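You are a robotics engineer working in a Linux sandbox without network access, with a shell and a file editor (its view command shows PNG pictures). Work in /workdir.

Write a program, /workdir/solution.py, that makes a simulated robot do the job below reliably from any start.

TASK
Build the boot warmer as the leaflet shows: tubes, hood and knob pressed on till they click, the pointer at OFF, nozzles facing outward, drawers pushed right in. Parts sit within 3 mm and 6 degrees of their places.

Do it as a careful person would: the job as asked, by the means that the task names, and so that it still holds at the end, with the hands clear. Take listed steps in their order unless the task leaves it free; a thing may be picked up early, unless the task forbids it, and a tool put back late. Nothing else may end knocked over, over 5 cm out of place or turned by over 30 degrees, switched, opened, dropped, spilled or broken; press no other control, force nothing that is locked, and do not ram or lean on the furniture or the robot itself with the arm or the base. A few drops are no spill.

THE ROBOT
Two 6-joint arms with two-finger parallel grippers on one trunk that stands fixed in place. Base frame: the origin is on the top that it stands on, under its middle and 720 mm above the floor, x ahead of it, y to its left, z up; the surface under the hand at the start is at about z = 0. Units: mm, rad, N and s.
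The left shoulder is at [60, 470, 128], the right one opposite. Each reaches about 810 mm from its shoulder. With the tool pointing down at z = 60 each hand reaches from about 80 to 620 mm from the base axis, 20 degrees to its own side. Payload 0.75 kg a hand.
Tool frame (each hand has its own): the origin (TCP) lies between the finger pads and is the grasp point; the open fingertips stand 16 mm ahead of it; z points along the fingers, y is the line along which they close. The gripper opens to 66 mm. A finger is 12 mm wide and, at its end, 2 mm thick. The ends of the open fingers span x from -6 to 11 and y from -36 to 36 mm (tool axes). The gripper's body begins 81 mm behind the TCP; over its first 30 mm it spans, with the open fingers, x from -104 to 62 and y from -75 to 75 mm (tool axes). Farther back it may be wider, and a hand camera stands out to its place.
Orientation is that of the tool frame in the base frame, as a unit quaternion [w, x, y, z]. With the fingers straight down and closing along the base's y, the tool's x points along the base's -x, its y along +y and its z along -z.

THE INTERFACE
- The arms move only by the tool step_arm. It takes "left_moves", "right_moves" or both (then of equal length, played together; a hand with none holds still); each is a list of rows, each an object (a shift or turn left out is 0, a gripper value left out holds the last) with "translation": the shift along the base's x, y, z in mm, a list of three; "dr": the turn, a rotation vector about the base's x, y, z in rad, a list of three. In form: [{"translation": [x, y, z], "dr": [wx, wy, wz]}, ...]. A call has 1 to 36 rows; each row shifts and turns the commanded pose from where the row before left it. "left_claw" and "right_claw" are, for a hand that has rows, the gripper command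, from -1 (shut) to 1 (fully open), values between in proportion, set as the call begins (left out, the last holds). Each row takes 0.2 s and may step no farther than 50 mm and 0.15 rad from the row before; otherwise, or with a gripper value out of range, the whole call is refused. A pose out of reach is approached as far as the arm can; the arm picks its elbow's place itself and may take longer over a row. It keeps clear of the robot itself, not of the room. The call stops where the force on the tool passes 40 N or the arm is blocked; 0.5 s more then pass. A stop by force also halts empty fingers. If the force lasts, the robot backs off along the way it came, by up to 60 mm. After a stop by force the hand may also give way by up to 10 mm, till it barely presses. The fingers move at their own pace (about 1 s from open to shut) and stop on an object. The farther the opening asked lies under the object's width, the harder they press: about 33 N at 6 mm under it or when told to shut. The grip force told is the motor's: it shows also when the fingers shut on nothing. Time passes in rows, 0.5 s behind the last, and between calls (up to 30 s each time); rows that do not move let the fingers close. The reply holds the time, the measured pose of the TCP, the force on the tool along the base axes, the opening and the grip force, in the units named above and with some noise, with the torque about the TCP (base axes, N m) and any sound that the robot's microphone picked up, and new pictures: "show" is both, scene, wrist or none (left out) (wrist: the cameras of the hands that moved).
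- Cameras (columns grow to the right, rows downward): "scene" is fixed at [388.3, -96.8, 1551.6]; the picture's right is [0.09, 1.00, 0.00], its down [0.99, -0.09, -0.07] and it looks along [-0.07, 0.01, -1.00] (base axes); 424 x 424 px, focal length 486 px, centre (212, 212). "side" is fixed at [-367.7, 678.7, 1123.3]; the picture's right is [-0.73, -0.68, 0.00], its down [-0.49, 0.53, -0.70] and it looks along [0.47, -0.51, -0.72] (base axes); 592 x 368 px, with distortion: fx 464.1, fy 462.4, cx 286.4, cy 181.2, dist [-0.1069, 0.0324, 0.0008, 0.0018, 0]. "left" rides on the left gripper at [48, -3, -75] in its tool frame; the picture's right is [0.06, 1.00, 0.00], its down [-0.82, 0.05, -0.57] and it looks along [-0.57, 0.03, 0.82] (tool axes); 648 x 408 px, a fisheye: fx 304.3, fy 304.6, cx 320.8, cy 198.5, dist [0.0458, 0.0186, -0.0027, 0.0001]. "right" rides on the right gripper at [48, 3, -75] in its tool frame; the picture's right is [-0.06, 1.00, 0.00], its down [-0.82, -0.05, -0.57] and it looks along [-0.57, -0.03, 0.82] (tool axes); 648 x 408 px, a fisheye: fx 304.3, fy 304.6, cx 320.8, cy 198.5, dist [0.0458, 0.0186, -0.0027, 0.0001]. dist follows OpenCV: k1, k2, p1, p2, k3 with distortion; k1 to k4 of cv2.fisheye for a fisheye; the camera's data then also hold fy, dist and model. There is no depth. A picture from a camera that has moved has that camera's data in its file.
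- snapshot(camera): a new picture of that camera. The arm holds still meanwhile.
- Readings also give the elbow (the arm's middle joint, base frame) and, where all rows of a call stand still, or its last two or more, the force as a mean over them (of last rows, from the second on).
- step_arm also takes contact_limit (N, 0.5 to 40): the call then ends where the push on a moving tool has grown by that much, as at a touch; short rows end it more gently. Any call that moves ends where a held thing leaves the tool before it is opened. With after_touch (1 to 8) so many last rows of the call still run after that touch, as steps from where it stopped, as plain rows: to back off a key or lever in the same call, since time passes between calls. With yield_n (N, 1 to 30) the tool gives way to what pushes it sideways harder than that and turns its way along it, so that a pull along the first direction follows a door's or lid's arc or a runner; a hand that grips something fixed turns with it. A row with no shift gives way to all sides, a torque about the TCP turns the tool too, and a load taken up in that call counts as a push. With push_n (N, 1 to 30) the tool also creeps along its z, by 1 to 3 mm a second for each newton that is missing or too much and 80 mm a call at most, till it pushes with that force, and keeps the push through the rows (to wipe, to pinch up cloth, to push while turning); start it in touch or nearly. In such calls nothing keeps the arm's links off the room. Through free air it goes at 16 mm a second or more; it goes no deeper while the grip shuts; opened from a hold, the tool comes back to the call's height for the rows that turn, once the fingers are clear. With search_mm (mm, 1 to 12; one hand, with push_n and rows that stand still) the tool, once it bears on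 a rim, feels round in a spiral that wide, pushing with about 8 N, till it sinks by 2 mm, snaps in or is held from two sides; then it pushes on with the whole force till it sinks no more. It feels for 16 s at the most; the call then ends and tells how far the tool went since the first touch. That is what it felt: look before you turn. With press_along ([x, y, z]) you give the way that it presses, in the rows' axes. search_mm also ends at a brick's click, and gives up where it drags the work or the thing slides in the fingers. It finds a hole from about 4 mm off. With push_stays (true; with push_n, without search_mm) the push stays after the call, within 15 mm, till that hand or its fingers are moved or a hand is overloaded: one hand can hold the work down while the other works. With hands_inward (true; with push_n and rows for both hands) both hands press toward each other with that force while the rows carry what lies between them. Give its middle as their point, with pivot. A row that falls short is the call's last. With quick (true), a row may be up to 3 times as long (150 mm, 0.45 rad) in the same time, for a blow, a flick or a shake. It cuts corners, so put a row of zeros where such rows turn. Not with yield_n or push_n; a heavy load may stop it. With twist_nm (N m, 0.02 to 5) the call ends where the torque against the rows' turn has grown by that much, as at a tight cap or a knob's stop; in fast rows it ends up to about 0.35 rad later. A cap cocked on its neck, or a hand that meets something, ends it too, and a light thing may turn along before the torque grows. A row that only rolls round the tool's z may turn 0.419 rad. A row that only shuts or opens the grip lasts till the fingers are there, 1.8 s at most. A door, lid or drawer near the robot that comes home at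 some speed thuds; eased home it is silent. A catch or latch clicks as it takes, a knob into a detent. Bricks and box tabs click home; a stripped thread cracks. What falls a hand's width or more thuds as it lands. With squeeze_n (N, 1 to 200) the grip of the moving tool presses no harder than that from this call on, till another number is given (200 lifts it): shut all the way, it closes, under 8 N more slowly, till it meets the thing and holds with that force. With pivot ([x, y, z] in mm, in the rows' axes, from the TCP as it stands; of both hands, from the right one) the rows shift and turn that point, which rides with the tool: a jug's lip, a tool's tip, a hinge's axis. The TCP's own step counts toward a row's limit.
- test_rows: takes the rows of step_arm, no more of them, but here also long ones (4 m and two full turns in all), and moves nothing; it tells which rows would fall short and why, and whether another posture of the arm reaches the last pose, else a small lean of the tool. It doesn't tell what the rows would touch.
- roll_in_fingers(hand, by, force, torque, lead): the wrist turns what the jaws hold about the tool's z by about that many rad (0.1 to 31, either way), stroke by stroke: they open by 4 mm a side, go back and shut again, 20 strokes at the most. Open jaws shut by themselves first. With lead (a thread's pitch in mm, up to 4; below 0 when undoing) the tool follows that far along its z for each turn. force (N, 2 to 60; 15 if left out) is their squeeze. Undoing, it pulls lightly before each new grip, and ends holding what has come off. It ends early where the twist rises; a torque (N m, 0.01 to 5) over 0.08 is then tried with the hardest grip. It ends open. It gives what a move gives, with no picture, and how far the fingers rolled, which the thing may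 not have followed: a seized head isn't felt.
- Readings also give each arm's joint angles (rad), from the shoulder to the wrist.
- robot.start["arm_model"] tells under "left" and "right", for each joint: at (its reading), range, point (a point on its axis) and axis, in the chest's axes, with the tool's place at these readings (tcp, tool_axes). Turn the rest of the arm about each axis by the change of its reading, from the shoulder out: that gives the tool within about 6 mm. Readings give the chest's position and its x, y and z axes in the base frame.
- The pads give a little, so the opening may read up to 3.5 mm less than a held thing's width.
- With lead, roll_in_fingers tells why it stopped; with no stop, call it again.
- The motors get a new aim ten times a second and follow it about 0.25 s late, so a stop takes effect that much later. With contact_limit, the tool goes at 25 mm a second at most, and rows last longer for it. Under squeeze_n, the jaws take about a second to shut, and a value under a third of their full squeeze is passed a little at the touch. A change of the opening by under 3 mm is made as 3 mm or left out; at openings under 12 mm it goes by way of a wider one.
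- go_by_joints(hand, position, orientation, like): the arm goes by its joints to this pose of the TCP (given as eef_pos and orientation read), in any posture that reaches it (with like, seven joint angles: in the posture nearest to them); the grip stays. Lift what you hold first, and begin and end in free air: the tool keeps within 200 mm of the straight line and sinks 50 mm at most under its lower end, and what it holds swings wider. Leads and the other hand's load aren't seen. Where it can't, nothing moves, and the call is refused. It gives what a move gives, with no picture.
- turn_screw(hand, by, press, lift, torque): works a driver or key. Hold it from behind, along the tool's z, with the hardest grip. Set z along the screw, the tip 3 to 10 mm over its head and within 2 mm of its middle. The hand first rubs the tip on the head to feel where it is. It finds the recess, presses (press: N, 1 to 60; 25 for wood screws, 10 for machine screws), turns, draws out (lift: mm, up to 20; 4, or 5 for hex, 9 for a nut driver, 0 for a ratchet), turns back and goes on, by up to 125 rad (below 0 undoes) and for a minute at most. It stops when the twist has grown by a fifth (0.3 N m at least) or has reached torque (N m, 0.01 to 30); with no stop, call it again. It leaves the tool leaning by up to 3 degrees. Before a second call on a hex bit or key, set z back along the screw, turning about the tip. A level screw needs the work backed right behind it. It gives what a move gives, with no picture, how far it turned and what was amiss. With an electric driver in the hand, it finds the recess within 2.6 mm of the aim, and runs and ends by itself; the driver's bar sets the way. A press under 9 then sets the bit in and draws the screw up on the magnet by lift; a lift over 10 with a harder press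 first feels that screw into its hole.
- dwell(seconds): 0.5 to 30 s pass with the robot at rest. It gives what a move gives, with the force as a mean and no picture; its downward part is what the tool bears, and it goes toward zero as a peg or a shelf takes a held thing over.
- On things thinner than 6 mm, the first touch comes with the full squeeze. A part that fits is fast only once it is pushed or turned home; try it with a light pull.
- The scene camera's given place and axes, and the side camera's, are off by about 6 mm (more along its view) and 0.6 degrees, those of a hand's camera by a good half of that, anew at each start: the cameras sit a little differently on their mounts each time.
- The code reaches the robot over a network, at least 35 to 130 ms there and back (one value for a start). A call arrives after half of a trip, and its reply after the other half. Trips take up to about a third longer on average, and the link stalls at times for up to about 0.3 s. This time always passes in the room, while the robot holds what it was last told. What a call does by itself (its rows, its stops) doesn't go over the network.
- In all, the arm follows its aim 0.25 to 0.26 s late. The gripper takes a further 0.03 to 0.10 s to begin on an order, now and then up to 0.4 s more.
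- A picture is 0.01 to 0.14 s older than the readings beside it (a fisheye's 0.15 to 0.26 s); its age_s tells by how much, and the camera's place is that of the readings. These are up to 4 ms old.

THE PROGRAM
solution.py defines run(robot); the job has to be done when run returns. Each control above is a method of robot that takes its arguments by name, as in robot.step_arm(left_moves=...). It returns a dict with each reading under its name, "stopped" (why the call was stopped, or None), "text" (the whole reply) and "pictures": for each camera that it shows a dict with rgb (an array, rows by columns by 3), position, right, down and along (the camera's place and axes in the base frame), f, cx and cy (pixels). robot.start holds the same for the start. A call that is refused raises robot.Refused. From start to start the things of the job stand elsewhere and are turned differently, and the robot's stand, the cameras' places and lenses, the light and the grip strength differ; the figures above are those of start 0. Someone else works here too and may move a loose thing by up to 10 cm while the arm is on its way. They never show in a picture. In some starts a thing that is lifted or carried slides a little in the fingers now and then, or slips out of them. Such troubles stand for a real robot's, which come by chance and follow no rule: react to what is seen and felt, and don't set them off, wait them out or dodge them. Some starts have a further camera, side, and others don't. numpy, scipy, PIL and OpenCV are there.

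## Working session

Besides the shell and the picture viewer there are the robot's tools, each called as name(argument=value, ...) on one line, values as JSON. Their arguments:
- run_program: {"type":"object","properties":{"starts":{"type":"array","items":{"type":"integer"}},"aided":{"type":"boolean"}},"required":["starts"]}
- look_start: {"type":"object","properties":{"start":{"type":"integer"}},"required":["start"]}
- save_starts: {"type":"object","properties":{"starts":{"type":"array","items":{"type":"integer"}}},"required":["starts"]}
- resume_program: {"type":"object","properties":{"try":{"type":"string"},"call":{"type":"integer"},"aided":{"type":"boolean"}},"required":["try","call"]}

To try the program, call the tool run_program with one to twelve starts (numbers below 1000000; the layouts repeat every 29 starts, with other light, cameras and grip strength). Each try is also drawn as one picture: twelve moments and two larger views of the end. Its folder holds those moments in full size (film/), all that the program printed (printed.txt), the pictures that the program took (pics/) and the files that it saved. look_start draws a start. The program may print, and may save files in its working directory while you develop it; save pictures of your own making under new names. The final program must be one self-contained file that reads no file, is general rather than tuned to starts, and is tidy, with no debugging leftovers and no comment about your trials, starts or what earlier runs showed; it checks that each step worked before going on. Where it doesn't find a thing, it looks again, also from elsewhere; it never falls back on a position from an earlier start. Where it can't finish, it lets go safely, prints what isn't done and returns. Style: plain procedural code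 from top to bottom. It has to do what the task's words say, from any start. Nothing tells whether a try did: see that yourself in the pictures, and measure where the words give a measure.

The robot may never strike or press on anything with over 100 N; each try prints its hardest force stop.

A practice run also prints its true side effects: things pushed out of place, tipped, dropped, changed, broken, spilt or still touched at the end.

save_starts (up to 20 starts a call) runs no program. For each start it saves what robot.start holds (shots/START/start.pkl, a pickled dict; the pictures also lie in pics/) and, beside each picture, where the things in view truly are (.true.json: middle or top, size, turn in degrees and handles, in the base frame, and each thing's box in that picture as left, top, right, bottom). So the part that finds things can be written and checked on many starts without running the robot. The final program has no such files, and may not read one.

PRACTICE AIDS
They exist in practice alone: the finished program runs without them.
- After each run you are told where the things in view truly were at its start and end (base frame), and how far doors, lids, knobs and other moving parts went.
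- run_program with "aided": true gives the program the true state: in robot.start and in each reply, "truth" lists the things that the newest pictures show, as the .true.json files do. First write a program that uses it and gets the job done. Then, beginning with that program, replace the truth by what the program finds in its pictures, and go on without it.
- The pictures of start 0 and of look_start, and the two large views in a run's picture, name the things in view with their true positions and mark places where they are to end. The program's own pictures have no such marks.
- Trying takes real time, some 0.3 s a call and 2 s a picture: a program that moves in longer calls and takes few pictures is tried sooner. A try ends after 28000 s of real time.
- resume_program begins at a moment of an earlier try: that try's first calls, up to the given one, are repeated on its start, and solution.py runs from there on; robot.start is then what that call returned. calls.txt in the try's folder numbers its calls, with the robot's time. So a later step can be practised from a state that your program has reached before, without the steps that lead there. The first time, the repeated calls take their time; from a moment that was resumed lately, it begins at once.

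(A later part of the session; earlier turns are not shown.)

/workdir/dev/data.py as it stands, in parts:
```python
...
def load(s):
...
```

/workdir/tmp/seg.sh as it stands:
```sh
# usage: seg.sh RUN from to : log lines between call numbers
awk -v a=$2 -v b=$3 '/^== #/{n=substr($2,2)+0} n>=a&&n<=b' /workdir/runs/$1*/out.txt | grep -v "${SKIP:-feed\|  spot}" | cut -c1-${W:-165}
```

run_program(starts=[92,86,94,95,96,97,98,99,100,101,102,103], aided=true)

```text
start 92: the program ran to its end; ended at 1317 s after 714 calls; force stops 0; side effects: none; picture: runs/027_start92/film.png
truly, at the start (base frame, mm): orange nozzle middle [439.0, 190.0, 49.0], turned 0.0 degrees; orange nozzle middle [358.0, -216.0, 24.0], turned -87.0 degrees; orange nozzle middle [439.0, 270.0, 49.0], turned 0.0 degrees; orange nozzle middle [439.0, -320.0, 49.0], turned 0.0 degrees; white filter cartridge middle [486.0, 117.0, 31.0], turned -58.0 degrees; blue drip drawer middle [257.0, 203.0, 22.0], turned 0.0 degrees; white filter cartridge middle [134.0, -352.0, 22.0], turned 83.0 degrees; blue drip drawer middle [216.0, -249.0, 22.0], turned -143.0 degrees; long air tube middle [450.0, 360.0, 89.0], turned -90.0 degrees; long air tube middle [501.0, -469.0, 17.0], turned -7.0 degrees; short air tube middle [331.0, 292.0, 27.0], turned 14.0 degrees; short air tube middle [357.0, -502.0, 18.0], turned 33.0 degrees; grey filter hood middle [212.0, 359.0, 25.0], turned 160.0 degrees; red timer knob middle [306.0, -380.0, 18.0], turned -173.0 degrees; boot warmer base middle [345.0, -25.0, 49.0], turned -90.0 degrees; beige work board middle [345.0, -25.0, 14.0], turned -90.0 degrees
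truly, at the end (base frame, mm): orange nozzle middle [388.0, 86.0, 241.0], turned 90.0 degrees; orange nozzle middle [388.0, -135.0, 241.0], turned -90.0 degrees; orange nozzle middle [303.0, 86.0, 181.0], turned 89.0 degrees; orange nozzle middle [302.0, -135.0, 181.0], turned -90.0 degrees; white filter cartridge middle [349.0, -24.0, 81.0], turned -90.0 degrees; blue drip drawer middle [346.0, 85.0, 29.0], turned 90.0 degrees; white filter cartridge middle [387.0, -24.0, 81.0], turned -90.0 degrees; blue drip drawer middle [346.0, -133.0, 29.0], turned -90.0 degrees; long air tube middle [388.0, 71.0, 141.0], turned -85.0 degrees; long air tube middle [389.0, -119.0, 141.0], turned 52.0 degrees; short air tube middle [303.0, -119.0, 111.0], turned 151.0 degrees; short air tube middle [302.0, 71.0, 111.0], turned -139.0 degrees; grey filter hood middle [367.0, -24.0, 95.0], turned 91.0 degrees; red timer knob middle [299.0, -24.0, 88.0], turned -90.0 degrees; leaflet middle [619.0, -410.0, 133.0], turned -90.0 degrees; leaflet middle [619.0, 360.0, 133.0], turned -90.0 degrees

start 86: the program ran to its end; ended at 1262 s after 649 calls; force stops 0; side effects: none; picture: runs/027_start86/film.png
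truly, at the start (base frame, mm): orange nozzle middle [439.0, 190.0, 49.0], turned 0.0 degrees; orange nozzle middle [444.0, -200.0, 24.0], turned 106.0 degrees; orange nozzle middle [476.0, 240.0, 22.0], turned 67.0 degrees; orange nozzle middle [500.0, -290.0, 20.0], turned 134.0 degrees; white filter cartridge middle [292.0, 434.0, 10.0], turned -141.0 degrees; blue drip drawer middle [254.0, 187.0, 22.0], turned -41.0 degrees; white filter cartridge middle [158.0, -315.0, 10.0], turned -72.0 degrees; blue drip drawer middle [329.0, -236.0, 22.0], turned -161.0 degrees; long air tube middle [450.0, 360.0, 89.0], turned -90.0 degrees; long air tube middle [450.0, -410.0, 89.0], turned -90.0 degrees; short air tube middle [356.0, 302.0, 27.0], turned 5.0 degrees; short air tube middle [386.0, -529.0, 18.0], turned 88.0 degrees; grey filter hood middle [231.0, 411.0, 22.0], turned -179.0 degrees; red timer knob middle [254.0, -336.0, 18.0], turned 134.0 degrees; boot warmer base middle [345.0, -25.0, 49.0], turned -90.0 degrees; beige work board middle [345.0, -25.0, 14.0], turned -90.0 degrees
truly, at the end (base frame, mm): orange nozzle middle [302.0, 85.0, 181.0], turned 90.0 degrees; orange nozzle middle [388.0, -135.0, 241.0], turned -91.0 degrees; orange nozzle middle [387.0, 86.0, 241.0], turned 91.0 degrees; orange nozzle middle [303.0, -136.0, 181.0], turned -89.0 degrees; white filter cartridge middle [387.0, -25.0, 81.0], turned 90.0 degrees; blue drip drawer middle [346.0, 84.0, 29.0], turned 90.0 degrees; white filter cartridge middle [349.0, -25.0, 81.0], turned 90.0 degrees; blue drip drawer middle [346.0, -134.0, 29.0], turned -90.0 degrees; long air tube middle [388.0, 70.0, 141.0], turned -62.0 degrees; long air tube middle [388.0, -120.0, 141.0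], turned -7.0 degrees; short air tube middle [302.0, -120.0, 111.0], turned 131.0 degrees; short air tube middle [302.0, 70.0, 111.0], turned 79.0 degrees; grey filter hood middle [367.0, -25.0, 95.0], turned 90.0 degrees; red timer knob middle [299.0, -25.0, 88.0], turned -90.0 degrees; leaflet middle [619.0, 360.0, 133.0], turned -90.0 degrees; leaflet middle [619.0, -410.0, 133.0], turned -90.0 degrees

start 94: the program ran to its end; ended at 1395 s after 715 calls; force stops 0; side effects: none; picture: runs/027_start94/film.png
truly, at the start (base frame, mm): orange nozzle middle [439.0, 189.0, 49.0], turned 0.0 degrees; orange nozzle middle [432.0, -184.0, 24.0], turned -114.0 degrees; orange nozzle middle [435.0, 233.0, 24.0], turned 39.0 degrees; orange nozzle middle [439.0, -320.0, 49.0], turned 0.0 degrees; white filter cartridge middle [312.0, 255.0, 31.0], turned -60.0 degrees; blue drip drawer middle [123.0, 66.0, 13.0], turned 60.0 degrees; white filter cartridge middle [325.0, -290.0, 31.0], turned 104.0 degrees; blue drip drawer middle [188.0, -183.0, 20.0], turned 158.0 degrees; long air tube middle [400.0, 311.0, 27.0], turned 48.0 degrees; long air tube middle [346.0, -402.0, 51.0], turned -101.0 degrees; short air tube middle [323.0, 361.0, 27.0], turned -37.0 degrees; short air tube middle [320.0, -440.0, 25.0], turned -167.0 degrees; grey filter hood middle [233.0, 374.0, 25.0], turned 41.0 degrees; red timer knob middle [282.0, -387.0, 18.0], turned -43.0 degrees; boot warmer base middle [345.0, -25.0, 49.0], turned -90.0 degrees; beige work board middle [345.0, -25.0, 14.0], turned -90.0 degrees
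truly, at the end (base frame, mm): orange nozzle middle [302.0, 86.0, 181.0], turned 89.0 degrees; orange nozzle middle [387.0, -136.0, 241.0], turned -91.0 degrees; orange nozzle middle [388.0, 86.0, 241.0], turned 89.0 degrees; orange nozzle middle [303.0, -136.0, 181.0], turned -89.0 degrees; blue drip drawer middle [345.0, 85.0, 29.0], turned 90.0 degrees; white filter cartridge middle [348.0, -25.0, 81.0], turned -90.0 degrees; blue drip drawer middle [345.0, -134.0, 29.0], turned -90.0 degrees; long air tube middle [388.0, 70.0, 141.0], turned 37.0 degrees; long air tube middle [388.0, -120.0, 141.0], turned -153.0 degrees; short air tube middle [302.0, -120.0, 111.0], turned 174.0 degrees; short air tube middle [302.0, 70.0, 111.0], turned 122.0 degrees; grey filter hood middle [367.0, -25.0, 95.0], turned -90.0 degrees; red timer knob middle [299.0, -25.0, 88.0], turned -89.0 degrees; leaflet middle [619.0, -410.0, 133.0], turned -90.0 degrees; leaflet middle [619.0, 360.0, 133.0], turned -90.0 degrees
short tube: it is not where it was; trying again

start 95: the program ran to its end; ended at 1149 s after 610 calls; force stops 0; side effects: none; picture: runs/027_start95/film.png
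truly, at the start (base frame, mm): orange nozzle middle [446.0, 127.0, 27.0], turned 125.0 degrees; orange nozzle middle [432.0, -274.0, 24.0], turned 117.0 degrees; orange nozzle middle [439.0, 270.0, 49.0], turned 0.0 degrees; orange nozzle middle [439.0, -320.0, 49.0], turned 0.0 degrees; white filter cartridge middle [254.0, 430.0, 10.0], turned -30.0 degrees; blue drip drawer middle [175.0, 152.0, 19.0], turned -160.0 degrees; white filter cartridge middle [244.0, -394.0, 31.0], turned 67.0 degrees; blue drip drawer middle [224.0, -228.0, 22.0], turned -155.0 degrees; long air tube middle [456.0, 501.0, 17.0], turned 2.0 degrees; long air tube middle [488.0, -441.0, 25.0], turned -29.0 degrees; short air tube middle [404.0, 385.0, 26.0], turned 154.0 degrees; short air tube middle [386.0, -500.0, 18.0], turned -98.0 degrees; grey filter hood middle [211.0, 317.0, 25.0], turned 114.0 degrees; red timer knob middle [308.0, -385.0, 18.0], turned -145.0 degrees; boot warmer base middle [345.0, -25.0, 49.0], turned -90.0 degrees; beige work board middle [345.0, -25.0, 14.0], turned -90.0 degrees
truly, at the end (base frame, mm): orange nozzle middle [388.0, 86.0, 241.0], turned 90.0 degrees; orange nozzle middle [388.0, -136.0, 241.0], turned -90.0 degrees; orange nozzle middle [302.0, 86.0, 181.0], turned 89.0 degrees; orange nozzle middle [303.0, -135.0, 181.0], turned -89.0 degrees; white filter cartridge middle [387.0, -25.0, 81.0], turned -90.0 degrees; blue drip drawer middle [346.0, 85.0, 29.0], turned 90.0 degrees; white filter cartridge middle [348.0, -25.0, 81.0], turned -90.0 degrees; blue drip drawer middle [346.0, -134.0, 29.0], turned -90.0 degrees; long air tube middle [388.0, 71.0, 141.0], turned 70.0 degrees; long air tube middle [388.0, -119.0, 141.0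], turned -130.0 degrees; short air tube middle [302.0, 71.0, 111.0], turned 84.0 degrees; short air tube middle [302.0, -119.0, 111.0], turned -83.0 degrees; grey filter hood middle [367.0, -24.0, 95.0], turned 90.0 degrees; red timer knob middle [299.0, -24.0, 88.0], turned -90.0 degrees; leaflet middle [619.0, -410.0, 133.0], turned -90.0 degrees; leaflet middle [619.0, 360.0, 133.0], turned -90.0 degrees

start 96: the program ran to its end; ended at 1188 s after 676 calls; force stops 0; side effects: none; picture: runs/027_start96/film.png
truly, at the start (base frame, mm): orange nozzle middle [500.0, 189.0, 20.0], turned -134.0 degrees; orange nozzle middle [463.0, -283.0, 24.0], turned 119.0 degrees; orange nozzle middle [439.0, 270.0, 49.0], turned 0.0 degrees; orange nozzle middle [439.0, -320.0, 49.0], turned 0.0 degrees; white filter cartridge middle [274.0, 279.0, 31.0], turned -55.0 degrees; blue drip drawer middle [185.0, 147.0, 20.0], turned -107.0 degrees; white filter cartridge middle [226.0, -489.0, 22.0], turned -69.0 degrees; blue drip drawer middle [213.0, -252.0, 22.0], turned 15.0 degrees; long air tube middle [450.0, 360.0, 89.0], turned -90.0 degrees; long air tube middle [475.0, -454.0, 24.0], turned 176.0 degrees; short air tube middle [312.0, 414.0, 24.0], turned 121.0 degrees; short air tube middle [392.0, -373.0, 28.0], turned -65.0 degrees; grey filter hood middle [191.0, 287.0, 23.0], turned -156.0 degrees; red timer knob middle [159.0, -359.0, 9.0], turned -56.0 degrees; leaflet middle [619.0, 360.0, 133.0], turned -90.0 degrees; boot warmer base middle [345.0, -25.0, 49.0], turned -90.0 degrees
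truly, at the end (base frame, mm): orange nozzle middle [389.0, 86.0, 241.0], turned 89.0 degrees; orange nozzle middle [388.0, -136.0, 241.0], turned -90.0 degrees; orange nozzle middle [303.0, 86.0, 181.0], turned 91.0 degrees; orange nozzle middle [302.0, -136.0, 181.0], turned -90.0 degrees; white filter cartridge middle [387.0, -25.0, 81.0], turned 90.0 degrees; blue drip drawer middle [345.0, 85.0, 29.0], turned 90.0 degrees; white filter cartridge middle [348.0, -25.0, 81.0], turned -90.0 degrees; blue drip drawer middle [346.0, -134.0, 29.0], turned -90.0 degrees; long air tube middle [388.0, 70.0, 141.0], turned -26.0 degrees; long air tube middle [388.0, -120.0, 141.0], turned 152.0 degrees; short air tube middle [302.0, 70.0, 111.0], turned 40.0 degrees; short air tube middle [302.0, -120.0, 111.0], turned 168.0 degrees; grey filter hood middle [367.0, -25.0, 95.0], turned 90.0 degrees; red timer knob middle [299.0, -25.0, 88.0], turned -90.0 degrees; leaflet middle [619.0, 360.0, 133.0], turned -90.0 degrees; leaflet middle [619.0, -410.0, 133.0], turned -90.0 degrees

start 97: the program ran to its end; ended at 1563 s after 725 calls; force stops 0; side effects: none; picture: runs/027_start97/film.png
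truly, at the start (base frame, mm): orange nozzle middle [511.0, 224.0, 21.0], turned 45.0 degrees; orange nozzle middle [450.0, -284.0, 26.0], turned 36.0 degrees; orange nozzle middle [439.0, 270.0, 49.0], turned 0.0 degrees; orange nozzle middle [419.0, -338.0, 33.0], turned 161.0 degrees; white filter cartridge middle [340.0, 240.0, 31.0], turned 64.0 degrees; blue drip drawer middle [163.0, 180.0, 18.0], turned 124.0 degrees; white filter cartridge middle [174.0, -277.0, 22.0], turned 25.0 degrees; blue drip drawer middle [305.0, -237.0, 22.0], turned -175.0 degrees; long air tube middle [357.0, 310.0, 26.0], turned -151.0 degrees; long air tube middle [408.0, -429.0, 26.0], turned -163.0 degrees; short air tube middle [290.0, 350.0, 27.0], turned -156.0 degrees; short air tube middle [332.0, -454.0, 23.0], turned -24.0 degrees; grey filter hood middle [202.0, 390.0, 22.0], turned 164.0 degrees; red timer knob middle [204.0, -391.0, 18.0], turned 142.0 degrees; boot warmer base middle [345.0, -25.0, 49.0], turned -90.0 degrees; beige work board middle [345.0, -25.0, 14.0], turned -90.0 degrees
truly, at the end (base frame, mm): orange nozzle middle [393.0, -133.0, 241.0], turned -89.0 degrees; orange nozzle middle [389.0, 88.0, 241.0], turned 89.0 degrees; orange nozzle middle [302.0, 86.0, 181.0], turned 91.0 degrees; orange nozzle middle [308.0, -135.0, 181.0], turned -88.0 degrees; white filter cartridge middle [351.0, -24.0, 81.0], turned -89.0 degrees; blue drip drawer middle [346.0, 86.0, 29.0], turned 91.0 degrees; white filter cartridge middle [388.0, -23.0, 81.0], turned 92.0 degrees; blue drip drawer middle [350.0, -132.0, 29.0], turned -89.0 degrees; long air tube middle [393.0, -117.0, 141.0], turned 160.0 degrees; long air tube middle [388.0, 73.0, 141.0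], turned -158.0 degrees; short air tube middle [302.0, 71.0, 111.0], turned 152.0 degrees; short air tube middle [307.0, -119.0, 111.0], turned 172.0 degrees; grey filter hood middle [370.0, -23.0, 95.0], turned 91.0 degrees; red timer knob middle [302.0, -24.0, 88.0], turned -89.0 degrees; leaflet middle [614.0, -391.0, 133.0], turned -91.0 degrees; leaflet middle [622.0, 359.0, 133.0], turned -89.0 degrees
nozzle: it is not where it was; trying again

start 98: the program ran to its end; ended at 1112 s after 613 calls; force stops 0; side effects: none; picture: runs/027_start98/film.png
truly, at the start (base frame, mm): orange nozzle middle [499.0, 179.0, 20.0], turned 142.0 degrees; orange nozzle middle [481.0, -247.0, 21.0], turned -44.0 degrees; orange nozzle middle [436.0, 259.0, 24.0], turned -140.0 degrees; orange nozzle middle [486.0, -338.0, 20.0], turned -85.0 degrees; white filter cartridge middle [213.0, 243.0, 31.0], turned 149.0 degrees; blue drip drawer middle [249.0, 136.0, 22.0], turned 176.0 degrees; white filter cartridge middle [254.0, -474.0, 31.0], turned -138.0 degrees; blue drip drawer middle [220.0, -305.0, 22.0], turned 127.0 degrees; long air tube middle [450.0, 310.0, 89.0], turned -90.0 degrees; long air tube middle [450.0, -460.0, 89.0], turned -90.0 degrees; short air tube middle [375.0, 310.0, 59.0], turned -90.0 degrees; short air tube middle [373.0, -570.0, 18.0], turned 83.0 degrees; grey filter hood middle [270.0, 355.0, 23.0], turned 95.0 degrees; red timer knob middle [127.0, -333.0, 9.0], turned -41.0 degrees; leaflet middle [619.0, 310.0, 133.0], turned -90.0 degrees; boot warmer base middle [345.0, -75.0, 49.0], turned -90.0 degrees
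truly, at the end (base frame, mm): orange nozzle middle [302.0, 35.0, 181.0], turned 90.0 degrees; orange nozzle middle [302.0, -185.0, 181.0], turned -90.0 degrees; orange nozzle middle [388.0, 36.0, 241.0], turned 91.0 degrees; orange nozzle middle [388.0, -186.0, 241.0], turned -90.0 degrees; white filter cartridge middle [386.0, -75.0, 81.0], turned -90.0 degrees; blue drip drawer middle [345.0, 34.0, 29.0], turned 90.0 degrees; white filter cartridge middle [348.0, -75.0, 81.0], turned 90.0 degrees; blue drip drawer middle [346.0, -184.0, 29.0], turned -90.0 degrees; long air tube middle [388.0, 20.0, 141.0], turned -88.0 degrees; long air tube middle [388.0, -170.0, 141.0], turned -104.0 degrees; short air tube middle [302.0, 20.0, 111.0], turned -4.0 degrees; short air tube middle [302.0, -170.0, 111.0], turned -19.0 degrees; grey filter hood middle [367.0, -75.0, 95.0], turned 90.0 degrees; red timer knob middle [299.0, -75.0, 88.0], turned -90.0 degrees; leaflet middle [619.0, 310.0, 133.0], turned -90.0 degrees; leaflet middle [619.0, -460.0, 133.0], turned -90.0 degrees

start 99: the program ran to its end; ended at 1559 s after 770 calls; force stops 0; side effects: none; picture: runs/027_start99/film.png
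truly, at the start (base frame, mm): orange nozzle middle [444.0, 133.0, 24.0], turned -48.0 degrees; orange nozzle middle [439.0, -240.0, 49.0], turned 0.0 degrees; orange nozzle middle [394.0, 221.0, 24.0], turned 156.0 degrees; orange nozzle middle [486.0, -354.0, 40.0], turned -11.0 degrees; white filter cartridge middle [336.0, 304.0, 31.0], turned -131.0 degrees; blue drip drawer middle [142.0, -24.0, 13.0], turned 63.0 degrees; white filter cartridge middle [270.0, -369.0, 31.0], turned 67.0 degrees; blue drip drawer middle [196.0, -250.0, 22.0], turned 64.0 degrees; long air tube middle [419.0, 380.0, 25.0], turned -14.0 degrees; long air tube middle [491.0, -434.0, 24.0], turned -17.0 degrees; short air tube middle [277.0, 511.0, 18.0], turned 120.0 degrees; short air tube middle [344.0, -501.0, 18.0], turned -177.0 degrees; grey filter hood middle [182.0, 267.0, 22.0], turned -152.0 degrees; red timer knob middle [193.0, -378.0, 15.0], turned -93.0 degrees; leaflet middle [619.0, 360.0, 133.0], turned -90.0 degrees; leaflet middle [619.0, -410.0, 133.0], turned -90.0 degrees
truly, at the end (base frame, mm): orange nozzle middle [388.0, -136.0, 241.0], turned -92.0 degrees; orange nozzle middle [302.0, -136.0, 181.0], turned -90.0 degrees; orange nozzle middle [303.0, 85.0, 181.0], turned 90.0 degrees; orange nozzle middle [389.0, 85.0, 241.0], turned 89.0 degrees; white filter cartridge middle [386.0, -25.0, 81.0], turned -91.0 degrees; blue drip drawer middle [346.0, 84.0, 29.0], turned 90.0 degrees; white filter cartridge middle [349.0, -25.0, 81.0], turned 90.0 degrees; blue drip drawer middle [346.0, -134.0, 29.0], turned -90.0 degrees; long air tube middle [388.0, 70.0, 141.0], turned 26.0 degrees; long air tube middle [388.0, -120.0, 141.0], turned -59.0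 degrees; short air tube middle [302.0, 70.0, 111.0], turned -124.0 degrees; short air tube middle [302.0, -120.0, 111.0], turned -166.0 degrees; grey filter hood middle [367.0, -25.0, 95.0], turned 90.0 degrees; red timer knob middle [299.0, -25.0, 88.0], turned -90.0 degrees; leaflet middle [619.0, -410.0, 133.0], turned -90.0 degrees; leaflet middle [619.0, 360.0, 133.0], turned -90.0 degrees

start 100: the program ran to its end; ended at 1243 s after 698 calls; force stops 0; side effects: none; picture: runs/027_start100/film.png
truly, at the start (base frame, mm): orange nozzle middle [439.0, 190.0, 49.0], turned 0.0 degrees; orange nozzle middle [505.0, -123.0, 17.0], turned 142.0 degrees; orange nozzle middle [446.0, 290.0, 24.0], turned -152.0 degrees; orange nozzle middle [500.0, -311.0, 20.0], turned 134.0 degrees; white filter cartridge middle [278.0, 226.0, 31.0], turned 99.0 degrees; blue drip drawer middle [201.0, 108.0, 22.0], turned -75.0 degrees; white filter cartridge middle [350.0, -284.0, 31.0], turned -179.0 degrees; blue drip drawer middle [219.0, -217.0, 22.0], turned -163.0 degrees; long air tube middle [400.0, 396.0, 24.0], turned 175.0 degrees; long air tube middle [458.0, -463.0, 22.0], turned -70.0 degrees; short air tube middle [334.0, 350.0, 27.0], turned 171.0 degrees; short air tube middle [311.0, -462.0, 24.0], turned -156.0 degrees; grey filter hood middle [185.0, 321.0, 22.0], turned 5.0 degrees; red timer knob middle [240.0, -370.0, 18.0], turned -125.0 degrees; boot warmer base middle [345.0, -25.0, 49.0], turned -90.0 degrees; beige work board middle [345.0, -25.0, 14.0], turned -90.0 degrees
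truly, at the end (base frame, mm): orange nozzle middle [302.0, 86.0, 181.0], turned 88.0 degrees; orange nozzle middle [388.0, -136.0, 241.0], turned -90.0 degrees; orange nozzle middle [388.0, 86.0, 241.0], turned 89.0 degrees; orange nozzle middle [303.0, -135.0, 181.0], turned -89.0 degrees; white filter cartridge middle [386.0, -25.0, 81.0], turned 90.0 degrees; blue drip drawer middle [346.0, -134.0, 29.0], turned -90.0 degrees; white filter cartridge middle [348.0, -25.0, 81.0], turned 90.0 degrees; blue drip drawer middle [346.0, 85.0, 29.0], turned 90.0 degrees; long air tube middle [388.0, 70.0, 141.0], turned 74.0 degrees; long air tube middle [388.0, -120.0, 141.0], turned 128.0 degrees; short air tube middle [302.0, 70.0, 111.0], turned 76.0 degrees; short air tube middle [302.0, -120.0, 111.0], turned -19.0 degrees; grey filter hood middle [367.0, -25.0, 95.0], turned -90.0 degrees; red timer knob middle [299.0, -25.0, 88.0], turned -90.0 degrees; leaflet middle [619.0, -410.0, 133.0], turned -90.0 degrees; leaflet middle [619.0, 360.0, 133.0], turned -90.0 degrees

start 101: the program ran to its end; ended at 1189 s after 659 calls; force stops 0; side effects: none; picture: runs/027_start101/film.png
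truly, at the start (base frame, mm): orange nozzle middle [453.0, 187.0, 30.0], turned 161.0 degrees; orange nozzle middle [337.0, -169.0, 24.0], turned 46.0 degrees; orange nozzle middle [486.0, 314.0, 25.0], turned -18.0 degrees; orange nozzle middle [439.0, -270.0, 49.0], turned 0.0 degrees; white filter cartridge middle [380.0, 290.0, 31.0], turned -81.0 degrees; blue drip drawer middle [175.0, 221.0, 18.0], turned -90.0 degrees; white filter cartridge middle [237.0, -308.0, 31.0], turned -82.0 degrees; blue drip drawer middle [259.0, -177.0, 22.0], turned 140.0 degrees; long air tube middle [450.0, 410.0, 89.0], turned -90.0 degrees; long air tube middle [463.0, -414.0, 22.0], turned -64.0 degrees; short air tube middle [336.0, 344.0, 27.0], turned -66.0 degrees; short air tube middle [293.0, -416.0, 22.0], turned -11.0 degrees; grey filter hood middle [266.0, 425.0, 25.0], turned -99.0 degrees; red timer knob middle [150.0, -213.0, 9.0], turned 43.0 degrees; boot warmer base middle [345.0, 25.0, 49.0], turned -90.0 degrees; beige work board middle [345.0, 25.0, 14.0], turned -90.0 degrees
truly, at the end (base frame, mm): orange nozzle middle [388.0, 135.0, 241.0], turned 90.0 degrees; orange nozzle middle [302.0, 136.0, 181.0], turned 91.0 degrees; orange nozzle middle [388.0, -86.0, 241.0], turned -90.0 degrees; orange nozzle middle [302.0, -86.0, 181.0], turned -89.0 degrees; white filter cartridge middle [348.0, 24.0, 81.0], turned 90.0 degrees; blue drip drawer middle [345.0, 134.0, 29.0], turned 90.0 degrees; white filter cartridge middle [386.0, 25.0, 81.0], turned 90.0 degrees; blue drip drawer middle [346.0, -84.0, 29.0], turned -90.0 degrees; long air tube middle [388.0, 120.0, 141.0], turned -85.0 degrees; long air tube middle [388.0, -70.0, 141.0], turned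 143.0 degrees; short air tube middle [302.0, -70.0, 111.0], turned 124.0 degrees; short air tube middle [302.0, 120.0, 111.0], turned -125.0 degrees; grey filter hood middle [367.0, 25.0, 95.0], turned 90.0 degrees; red timer knob middle [299.0, 25.0, 88.0], turned -89.0 degrees; leaflet middle [619.0, 410.0, 133.0], turned -90.0 degrees; leaflet middle [619.0, -360.0, 133.0], turned -90.0 degrees

start 102: the program ran to its end; ended at 1252 s after 686 calls; force stops 0; side effects: none; picture: runs/027_start102/film.png
truly, at the start (base frame, mm): orange nozzle middle [439.0, 240.0, 49.0], turned 0.0 degrees; orange nozzle middle [379.0, -156.0, 24.0], turned -4.0 degrees; orange nozzle middle [388.0, 290.0, 24.0], turned -80.0 degrees; orange nozzle middle [500.0, -287.0, 21.0], turned 138.0 degrees; white filter cartridge middle [330.0, 357.0, 31.0], turned 1.0 degrees; blue drip drawer middle [190.0, 229.0, 20.0], turned 114.0 degrees; white filter cartridge middle [228.0, -441.0, 22.0], turned 118.0 degrees; blue drip drawer middle [196.0, -165.0, 22.0], turned -99.0 degrees; long air tube middle [453.0, 482.0, 17.0], turned 59.0 degrees; long air tube middle [425.0, -398.0, 25.0], turned -103.0 degrees; short air tube middle [311.0, 451.0, 24.0], turned 9.0 degrees; short air tube middle [292.0, -348.0, 27.0], turned 105.0 degrees; grey filter hood middle [240.0, 375.0, 25.0], turned 0.0 degrees; red timer knob middle [212.0, -306.0, 18.0], turned -3.0 degrees; boot warmer base middle [345.0, 25.0, 49.0], turned -90.0 degrees; beige work board middle [345.0, 25.0, 14.0], turned -90.0 degrees
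truly, at the end (base frame, mm): orange nozzle middle [301.0, 136.0, 181.0], turned 90.0 degrees; orange nozzle middle [388.0, -85.0, 241.0], turned -90.0 degrees; orange nozzle middle [302.0, -86.0, 181.0], turned -89.0 degrees; orange nozzle middle [387.0, 137.0, 241.0], turned 90.0 degrees; white filter cartridge middle [348.0, 25.0, 81.0], turned -90.0 degrees; blue drip drawer middle [345.0, 135.0, 29.0], turned 90.0 degrees; white filter cartridge middle [386.0, 25.0, 81.0], turned -90.0 degrees; blue drip drawer middle [345.0, -84.0, 29.0], turned -90.0 degrees; long air tube middle [388.0, 121.0, 141.0], turned 159.0 degrees; long air tube middle [388.0, -69.0, 141.0], turned -80.0 degrees; short air tube middle [302.0, 121.0, 111.0], turned 94.0 degrees; short air tube middle [302.0, -69.0, 111.0], turned -42.0 degrees; grey filter hood middle [367.0, 26.0, 95.0], turned -90.0 degrees; red timer knob middle [299.0, 26.0, 88.0], turned -89.0 degrees; leaflet middle [619.0, -333.0, 133.0], turned -93.0 degrees; leaflet middle [619.0, 410.0, 133.0], turned -90.0 degrees

start 103: the program ran to its end; ended at 1286 s after 639 calls; force stops 0; side effects: none; picture: runs/027_start103/film.png
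truly, at the start (base frame, mm): orange nozzle middle [503.0, 147.0, 21.0], turned -132.0 degrees; orange nozzle middle [486.0, -229.0, 20.0], turned -94.0 degrees; orange nozzle middle [439.0, 270.0, 49.0], turned 0.0 degrees; orange nozzle middle [485.0, -359.0, 21.0], turned 19.0 degrees; white filter cartridge middle [526.0, 84.0, 10.0], turned 33.0 degrees; blue drip drawer middle [220.0, 205.0, 22.0], turned -114.0 degrees; white filter cartridge middle [238.0, -422.0, 31.0], turned 166.0 degrees; blue drip drawer middle [254.0, -238.0, 22.0], turned -172.0 degrees; long air tube middle [396.0, 494.0, 17.0], turned -4.0 degrees; long air tube middle [450.0, -410.0, 89.0], turned -90.0 degrees; short air tube middle [323.0, 336.0, 27.0], turned -38.0 degrees; short air tube middle [343.0, -487.0, 18.0], turned -123.0 degrees; grey filter hood middle [196.0, 338.0, 24.0], turned -41.0 degrees; red timer knob middle [156.0, -343.0, 9.0], turned 106.0 degrees; boot warmer base middle [345.0, -25.0, 49.0], turned -90.0 degrees; leaflet middle [619.0, 360.0, 133.0], turned -90.0 degrees
truly, at the end (base frame, mm): orange nozzle middle [302.0, -135.0, 181.0], turned -91.0 degrees; orange nozzle middle [389.0, -135.0, 241.0], turned -90.0 degrees; orange nozzle middle [302.0, 85.0, 181.0], turned 91.0 degrees; orange nozzle middle [389.0, 87.0, 241.0], turned 91.0 degrees; white filter cartridge middle [387.0, -25.0, 81.0], turned 89.0 degrees; blue drip drawer middle [346.0, 84.0, 29.0], turned 90.0 degrees; white filter cartridge middle [348.0, -25.0, 81.0], turned -90.0 degrees; blue drip drawer middle [346.0, -134.0, 29.0], turned -90.0 degrees; long air tube middle [388.0, 70.0, 141.0], turned -143.0 degrees; long air tube middle [388.0, -120.0, 141.0], turned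 -29.0 degrees; short air tube middle [302.0, 70.0, 111.0], turned 151.0 degrees; short air tube middle [302.0, -120.0, 111.0], turned 169.0 degrees; grey filter hood middle [367.0, -25.0, 95.0], turned -90.0 degrees; red timer knob middle [299.0, -25.0, 88.0], turned -90.0 degrees; leaflet middle [619.0, 362.0, 133.0], turned -90.0 degrees; leaflet middle [619.0, -410.0, 133.0], turned -90.0 degrees
drawer: it is not where it was; trying again
```

```bash
cd /workdir && grep "END\|!!\|MEND\|pop" runs/027*/out.txt | cut -c1-170; grep "^==\|support\|!!" runs/027_start97/out.txt | awk '/^==/{print; n=0; next} {n++; if(n<=1||/!!/)print}' | cut -c1-170
```

```text
runs/027_start100/out.txt:END #698 t=1243 cpu=231 mem=278 []
runs/027_start101/out.txt:END #659 t=1189 cpu=208 mem=279 []
runs/027_start102/out.txt:END #686 t=1252 cpu=206 mem=274 []
runs/027_start103/out.txt:!! TROUBLE #47 it is not where it was
runs/027_start103/out.txt:END #639 t=1286 cpu=222 mem=282 []
runs/027_start86/out.txt:END #649 t=1262 cpu=227 mem=274 []
runs/027_start92/out.txt:END #714 t=1317 cpu=204 mem=274 []
runs/027_start94/out.txt:!! TROUBLE #466 it is not where it was
runs/027_start94/out.txt:END #715 t=1394 cpu=267 mem=268 []
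runs/027_start95/out.txt:   crooked knob 0.8662626469394213 True MEND
runs/027_start95/out.txt:== #605 t=1119 knob right cost 0.7 grip 209 from [-46.    2.1  89.3] to MEND [-45.5   1.1  79.5]
runs/027_start95/out.txt:   crooked knob 0.8662626469394213 True MEND
runs/027_start95/out.txt:== #606 t=1130 knob right cost 0.9 grip 201 from [-47.8   0.3  88.3] to MEND [-45.5   1.1  79.5]
runs/027_start95/out.txt:   crooked knob 0.8662626469394213 True MEND
runs/027_start95/out.txt:== #607 t=1132 knob left cost 1.0 grip 211 from [-46.5   0.7  88.8] to MEND [-45.5   1.1  79.5]
runs/027_start95/out.txt:END #610 t=1149 cpu=190 mem=264 []
runs/027_start96/out.txt:   crooked nozzle 0.8473850262511228 False MEND
runs/027_start96/out.txt:   crooked nozzle 0.7157596548472299 False MEND
runs/027_start96/out.txt:END #676 t=1188 cpu=209 mem=276 []
runs/027_start97/out.txt:!! TROUBLE #525 it is not where it was
runs/027_start97/out.txt:   crooked nozzle 0.804305619239625 False MEND
runs/027_start97/out.txt:END #725 t=1563 cpu=229 mem=268 []
runs/027_start98/out.txt:END #613 t=1112 cpu=195 mem=278 []
runs/027_start99/out.txt:END #770 t=1559 cpu=241 mem=304 []
   support 0.52 2202 [-0.1 -0.5  0.1  1.1  0.1  2.3] 2
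== #53 t=300 drawer right cost 0.2 grip 1 from [ -40.1 -212.6   21.8] to seat [   0.6 -112.    17.2]
   support 0.00 0 [0. 0. 0. 0. 0. 0.] 2
== #102 t=372 cartridge left cost 2.8 grip 23 from [ -4.1 266.   32.1] to flat [-200.   80.    0.]
== #130 t=421 drawer left cost 0.7 grip 1 from [-181.8  205.2   16.8] to seat [  0.8 106.2  17.2]
   support 0.00 0 [0. 0. 0. 0. 0. 0.] 2
== #184 t=516 cartridge right cost 0.6 grip 25 from [-199.8   78.5   21.1] to seat [ 3.7 -1.8 59. ]
   support 0.50 669 [ 0.  -0.   0.1 -0.6  1.2 -0.9] 2
== #219 t=576 cartridge right cost 0.7 grip 129 from [-171.5 -252.1   22.7] to seat [41.3 -0.9 59. ]
   support 0.86 1140 [-0.  -0.1  0.2 -0.4  0.8 -0.2] 2
== #252 t=625 hood left cost 5.3 grip 209 from [-142.3  416.3   20.4] to flat [-68. 224.   9.]
== #281 t=670 hood left cost 0.4 grip 26 from [-66.1 220.   24.6] to seat [22.  -0.3 79. ]
   support 0.88 1233 [-0.  -0.3 -0.1  0.3  0.6 -0. ] 2
== #319 t=721 knob right cost 0.4 grip 103 from [-141.3 -366.4   18.5] to seat [-45.7  -0.1  79.5]
   support 0.93 1026 [-0.1 -0.3  0.1  0.6  0.1 -1.3] 2
== #353 t=775 long tube right cost 1.2 grip 42 from [  63.1 -403.9   26.3] to seat [43.6 94.8 79. ]
   support 0.97 444 [-0.1  0.  -0.  -0.6  0.3 -0.5] 2
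== #388 t=829 long tube left cost 4.6 grip 58 from [ 12.2 335.9  26.5] to seat [ 43.3 -95.2  79. ]
   support 0.93 390 [ 0.   0.1  0.  -0.9  0.4 -0.5] 2
== #431 t=910 short tube right cost 1.1 grip 60 from [ -13.1 -429.4   23.7] to seat [-43.3 -95.   79. ]
   support 0.71 801 [ 0.1  0.2 -0.1 -0.1  0.5  0.2] 2
== #462 t=963 short tube left cost 1.2 grip 60 from [-54.  375.4  26.3] to seat [-43.2  95.2  79. ]
   support 0.76 1065 [-0.1  0.   0.1 -0.7  0.3 -0.7] 2
== #493 t=1034 nozzle left cost 0.0 grip 4 from [ 94.5 296.   49.5] to seat [-43.6  95.3 159.7]
   support 0.67 900 [ 0.   0.1 -0.1  1.2 -0.3 -0.2] 2
== #523 t=1087 nozzle right cost 1.0 grip 280 from [  74.7 -313.6   33.2] to seat [-43.1 -94.8 159.7]
!! TROUBLE #525 it is not where it was
== #533 t=1126 nozzle right cost 2.0 grip 677 from [ 105.3 -259.6   26.4] to seat [ 43.1  95.1 219.7]
   support 0.00 0 [0. 0. 0. 0. 0. 0.] 2
== #574 t=1226 nozzle left cost 0.6 grip 6 from [ 44.3 111.2 241.5] to seat [ 43.1  95.2 219.7]
   support 0.87 297 [ 0.  -0.  -0.   0.5 -0.4 -0. ] 2
== #613 t=1313 nozzle right cost 2.1 grip 169 from [  60.9 -335.6   23.4] to seat [-38.6 -93.5 159.7]
   support 0.52 945 [ 0.1  0.1  0.2 -0.4 -0.8  0.2] 2
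== #643 t=1361 nozzle left cost 8.1 grip 632 from [166.2 249.7  21.3] to holder [ 47.6 -92.  219.7]
   support 0.00 0 [0. 0. 0. 0. 0. 0.] 2
== #676 t=1422 nozzle right cost 0.6 grip 6 from [ 31.8 -91.7 240.1] to seat [ 47.6 -92.  219.7]
   support 0.64 615 [-0.1 -0.   0.2 -0.2  0.2 -0.5] 2
== #712 inspect
   support 0.64 3258 [-0.1 -0.2  0.   0.6 -0.6 -0.8] 2
```

```bash
cd /workdir && cat > tmp/b1.py <<'E'
import pickle,sys,glob,numpy as np
sys.path.insert(0,'/workdir')
import solution
np.set_printoptions(precision=1,suppress=True,linewidth=200)
for d in sorted(glob.glob('/workdir/runs/%s*'%sys.argv[1])):
    try: log=pickle.load(open(d+'/log.pkl','rb'))
    except Exception as e: continue
    last={}
    for n,(name,k,r) in enumerate(log,1):
        for t in r.get('truth',[]) if r.get('pictures') else []:
            nm=t['name']
            if 'leaflet' in nm: nm+= 'L' if t['centre'][1]>0 else 'R'
            elif not ('base' in nm or 'board' in nm): continue
            v=np.r_[t['centre'][:2],t['yaw']*2]
            if nm in last and np.abs(v-last[nm][1]).max()>float(sys.argv[2]): print(d[-12:],nm,'#%d..%d'%(last[nm][0],n),(v-last[nm][1])/[1,1,2])
            last[nm]=(n,v)
E
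python3 tmp/b1.py 027 1.2; python3 tmp/b1.py 025 1.2; python3 tmp/b1.py 024 1.2
```

```text
027_start102 leafletR #604..614 [ 4.  0. -1.]
027_start103 leafletL #175..329 [0. 2. 0.]
/027_start97 boot warmer base #591..608 [3. 2. 1.]
/027_start97 leafletL #648..658 [ 3. -1.  1.]
/025_start70 boot warmer base #217..236 [-1.  2.  0.]
/025_start70 leafletR #430..442 [6. 0. 1.]
/025_start71 boot warmer base #560..574 [1. 2. 0.]
/025_start73 leafletR #611..621 [ 4. -1. -1.]
/025_start74 boot warmer base #247..273 [ 1. -2.  0.]
/025_start74 beige work board #247..273 [ 1. -2.  0.]
/025_start76 boot warmer base #519..544 [0. 2. 0.]
/025_start76 beige work board #519..544 [0. 2. 0.]
/024_start59 boot warmer base #602..622 [2. 2. 0.]
/024_start59 beige work board #602..622 [1. 2. 0.]
/024_start62 boot warmer base #212..230 [ 3. -2.  0.]
/024_start62 beige work board #212..230 [ 3. -2.  0.]
/024_start64 leafletL #616..626 [3. 1. 1.]
/024_start68 leafletL #630..642 [ 3. -1.  1.]
```

```bash
cd /workdir && SKIP="  spot" sh tmp/seg.sh 027_start97 533 575; sh tmp/seg.sh 027_start95 590 610;  sh tmp/seg.sh 027_start96 560 680 | grep "==\|placed\|crook\|felt"
```

```text
== #533 t=1126 nozzle right cost 2.0 grip 677 from [ 105.3 -259.6   26.4] to seat [ 43.1  95.1 219.7]
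   seen 0.79 [ 0.7  0.8 -0.2  0.   0.1  1.9] err[ 0.3 -0.5  2.3] yaw 38/36 tilt 61/59
   seen 0.73 [ 0.1 -0.   0.1 -0.2 -0.1 -0.4] err[ 0.  -0.6  1.9] yaw 38/36 tilt 61/59
   at [-0.2 -0.   0.1 -1.2  0.   0.4] [-1.2 -0.6 -0.6]
   shut 25.8 30.03464000000001 [ 2.   1.8 -0.3]
   held 0.55 251 [-1.2  0.1  4.5  1.8 -1.5  1.3] open 25.8 err[-0.1  0.7  0.6] yaw 34/31 tilt 61/59
   held 0.58 250 [ 0.9 -0.5  0.8  0.1 -0.1 -0.5] open 25.8 err[-1.5 -1.4  0.1] yaw 91/91 tilt 1/2
   support 0.00 0 [0. 0. 0. 0. 0. 0.] 2
   held 0.57 254 [ 0.3  0.1  0.   0.1  0.1 -0.2] open 25.8 err[-1.2 -1.1  0.2] yaw 90/90 tilt 0/1
   support 0.96 63 [-0.  -0.  -0.  -0.3 -1.2 -1.8] 2
   mouth [0. 0.] [-0.9  2.  20.1] [3.6 5.3 1.6]
      feed 15.1 lag 1.3 [-0.4  1.4 16.4] [1.7 5.  1.7]
      feed 10.1 lag 5.2 [ 0.7  1.  15.4] [2.1 3.8 3.6]
      feed 5.1 lag 10.3 [ 0.6  2.1 15.4] [3.  4.1 8.2]
   #560 stopped in row 1 (right hand): it sank and bears again, or is held from two sides; the commanded pose is now the measured one ['the right tool went since the
      felt [ -0.8   0.2 -16.7] [-0.   1.9 -1.3] [ 2.2 -0.2  1.9]
      feed -5.9 lag 4.9 [ 0.1 -0.2 -0.9] [-2.4 -3.6  5.8]
      feed -10.9 lag 9.9 [ 1.2  0.5 -0.9] [-2.4 -3.5  9.9]
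      eased [ 1.2  3.2 -0.7] [-2.7 -2.8  1.5] [-0.  0. -0.]
   support 0.28 219 [-0.  -0.   0.  -1.4 -2.5 -0.1] 1
   placed nozzle 0.69 [-0.2  1.3 -4.5 -1.4  0.6 -0.7] err[-1.3 -1.3 -0.5] yaw 85/86 tilt 1/0
   support 0.58 4191 [-0.   0.  -0.   0.1  0.3 -0. ] 2
   placed nozzle 0.73 [-0.6  0.3 -4.8  0.4 -0.   0.1] err[-0.6  0.5  0.5] yaw 85/86 tilt 1/0
   crooked nozzle 0.804305619239625 False MEND
== #574 t=1226 nozzle left cost 0.6 grip 6 from [ 44.3 111.2 241.5] to seat [ 43.1  95.2 219.7]
   seen 0.69 [ 0.7  0.6 -0.2 -0.2  0.1 -0.1] err[-0.9  0.4  0.4] yaw 85/86 tilt 0/0
   seen 0.60 [-0.  -0.3 -0.1  0.2 -0.1  0.7] err[-0.7  0.3  1.1] yaw 85/86 tilt 0/0
   at [-0.2 -0.2 -0.  -0.4  0.6  0.8] [-3.8  3.4 -3. ]
   shut 31.3 29.5 [-1.7  1.9 -0.4]
   held 0.57 247 [-0.  -0.2 -0.3 -0.2  0.6 -0.8] open 31.3 err[-0.2 -0.4  1.8] yaw 85/85 tilt 0/1
   held 0.57 238 [-0.  -0.4 -0.1  0.   0.  -0. ] open 31.3 err[-0.7 -0.4  1.9] yaw 90/89 tilt 1/1
   support 0.87 297 [ 0.  -0.  -0.   0.5 -0.4 -0. ] 2
   held 0.59 256 [ 0.   0.2 -0.2 -0.  -0.   0. ] open 31.3 err[0.3 0.  2.2] yaw 90/90 tilt 0/1
   support 0.86 597 [ 0.  -0.   0.   0.4 -0.3 -0. ] 2
   mouth [0. 0.] [-2.2  0.7 17.5] [-3.1  1.8 -1.5]
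      feed 12.5 lag 2.5 [ 0.3 -0.2 14.9] [ 3.1 -1.2  4.2]
      feed 7.5 lag 6.8 [ 0.1  0.  14.3] [ 2.2 -1.   5.6]
   #600 None ['the left tool went since the first touch: [0.2, 3.3, -0.6]']
      felt [  0.8   2.2 -13.5] [0.3 3.3 0.8] [-2.6 -0.7  2. ]
      feed -4.1 lag 5.2 [ 0.2 -0.   1.1] [1.7 0.  8.2]
      eased [0.6 2.8 1. ] [-2.4  1.8  1.9] [-2. -0.  1.]
   support 0.74 720 [ 0.1 -0.   0.9  0.9  2.2 -0.3] 2
   placed nozzle 0.49 [ 2.1  7.7 -0.2  0.4  1.   4.3] err[-0.3  3.   2.3] yaw 91/89 tilt 8/0
   support 0.59 4137 [ 0.  -0.2  0.4 -1.1  0.2  0.6] 2
   placed nozzle 0.72 [ 1.2  0.3 -1.4 -0.2 -0.4 -0.6] err[0.1 0.6 0.5] yaw 90/89 tilt 1/0
== #595 inspect
   support 0.55 4158 [ 0.   0.1 -0.1  0.3  0.1 -0. ] 2
   placed drawer 0.67 [-0.3  0.3  0.3  0.  -0.8 -1.2] err[-0.2 -0.1 -0.4] yaw 90/90 tilt 0/0
   support 0.55 4167 [ 0.   0.1 -0.1  0.1  0.1  0. ] 2
   placed knob 0.87 [ 1.2 -1.2  5.2  1.2  0.8  0.7] err[-0.3  0.8  1.3] yaw 95/-90 tilt 2/0
   support 0.55 4167 [ 0.   0.1 -0.1  0.5 -0.1 -0.1] 2
   placed nozzle 0.77 [ 1.9  2.   0.8 -0.8  1.   0.1] err[0.  0.2 0. ] yaw 91/90 tilt 3/0
   support 0.56 4146 [ 0.   0.1 -0.   0.4 -0.   0. ] 2
   placed nozzle 0.69 [ 1.4 -0.2  1.6 -0.2  0.6 -0.8] err[-0.   0.1 -0.2] yaw 92/89 tilt 2/0
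   support 0.50 3366 [ 0.1 -0.2 -0.1  0.6  0.3  0. ] 2
   placed drawer 0.55 [-1.3  4.8  0.6 -1.2 -0.1  2.4] err[-0.2  1.3  3.2] yaw -89/-90 tilt 5/0
   support 0.50 3369 [ 0.1 -0.2 -0.  -0.2 -0.2  0.2] 2
   placed nozzle 0.67 [-1.   1.2 -0.7  0.2 -0.3  0.7] err[-0.1  0.5  1. ] yaw -91/-90 tilt 2/0
   support 0.50 3372 [ 0.1 -0.2 -0.  -0.1 -0.1 -0.1] 2
   placed nozzle 0.68 [-1.7  0.4 -0.2 -0.   0.1 -0. ] err[-0.1  0.2  0.2] yaw -90/-89 tilt 2/0
   crooked knob 0.8662626469394213 True MEND
== #605 t=1119 knob right cost 0.7 grip 209 from [-46.    2.1  89.3] to MEND [-45.5   1.1  79.5]
   seen 0.68 [-0.5  0.9 17.  -1.8 -1.7 -1. ] err[-1.8 -0.7  0.3] yaw 112/-90 tilt 2/0
   crooked knob 0.8662626469394213 True MEND
== #606 t=1130 knob right cost 0.9 grip 201 from [-47.8   0.3  88.3] to MEND [-45.5   1.1  79.5]
   seen 0.76 [ -1.5  -1.9 -37.9   1.3   0.4   0.5] err[-0.5 -0.3  0.8] yaw 74/-90 tilt 1/0
   crooked knob 0.8662626469394213 True MEND
== #607 t=1132 knob left cost 1.0 grip 211 from [-46.5   0.7  88.8] to MEND [-45.5   1.1  79.5]
   seen 0.89 [ 1.5  0.7 17.1 -0.7  1.1 -0.3] err[-1.2  0.8  0.6] yaw 91/-90 tilt 1/0
END #610 t=1149 cpu=190 mem=264 []
== #578 t=991 nozzle left cost 11.2 grip 629 from [155.8 214.9  20. ] to flat [-58.8 260.4  32.9]
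== #603 t=1039 nozzle left cost 3.3 grip 637 from [-29.5 259.5  31.3] to seat [ 43.   95.6 219.7]
   placed nozzle 0.65 [ 0.3  0.1  0.2 -1.6  0.6 -0.4] err[ 0.7  1.3 -0.4] yaw 90/89 tilt 0/0
== #634 inspect
   placed drawer 0.79 [-0.4 -1.5 -0.1  1.   0.4 -1.9] err[ 0.1 -0.3 -0.9] yaw 90/90 tilt 2/0
   placed knob 0.85 [-0.6 -0.1 -1.1  0.3  0.2  0.3] err[0.3 0.3 1.2] yaw 89/-90 tilt 1/0
   placed nozzle 0.81 [ 0.9  0.2 -0.8  0.7  0.2 -0.3] err[0.2 0.4 0.3] yaw 89/89 tilt 1/0
   placed nozzle 0.73 [-0.5  0.6  0.4 -0.3 -0.3 -0.6] err[-0.3 -0.4  0.1] yaw 90/91 tilt 1/0
   placed drawer 0.58 [ 0.3 -0.2  0.2  0.9  0.7 -1.4] err[-0.5 -0.5 -0. ] yaw -90/-90 tilt 0/0
   placed nozzle 0.78 [-0.4  0.1  0.3  0.   0.5 -0.7] err[0.8 0.5 0.2] yaw -90/-90 tilt 0/0
   placed nozzle 0.77 [-0.9  0.4 -4.3  0.4 -0.3 -0.8] err[-0.2  0.2  0.1] yaw -94/-94 tilt 1/0
   crooked nozzle 0.7157596548472299 False MEND
== #644 t=1138 nozzle right cost 0.7 grip 291 from [ -44.1 -110.6  180.6] to seat [-43.  -94.6 159.7]
   placed nozzle 0.68 [-0.4 -0.5 -0.1  0.8 -0.4  1.6] err[-0.8 -0.3  1.9] yaw -90/-90 tilt 0/0
```

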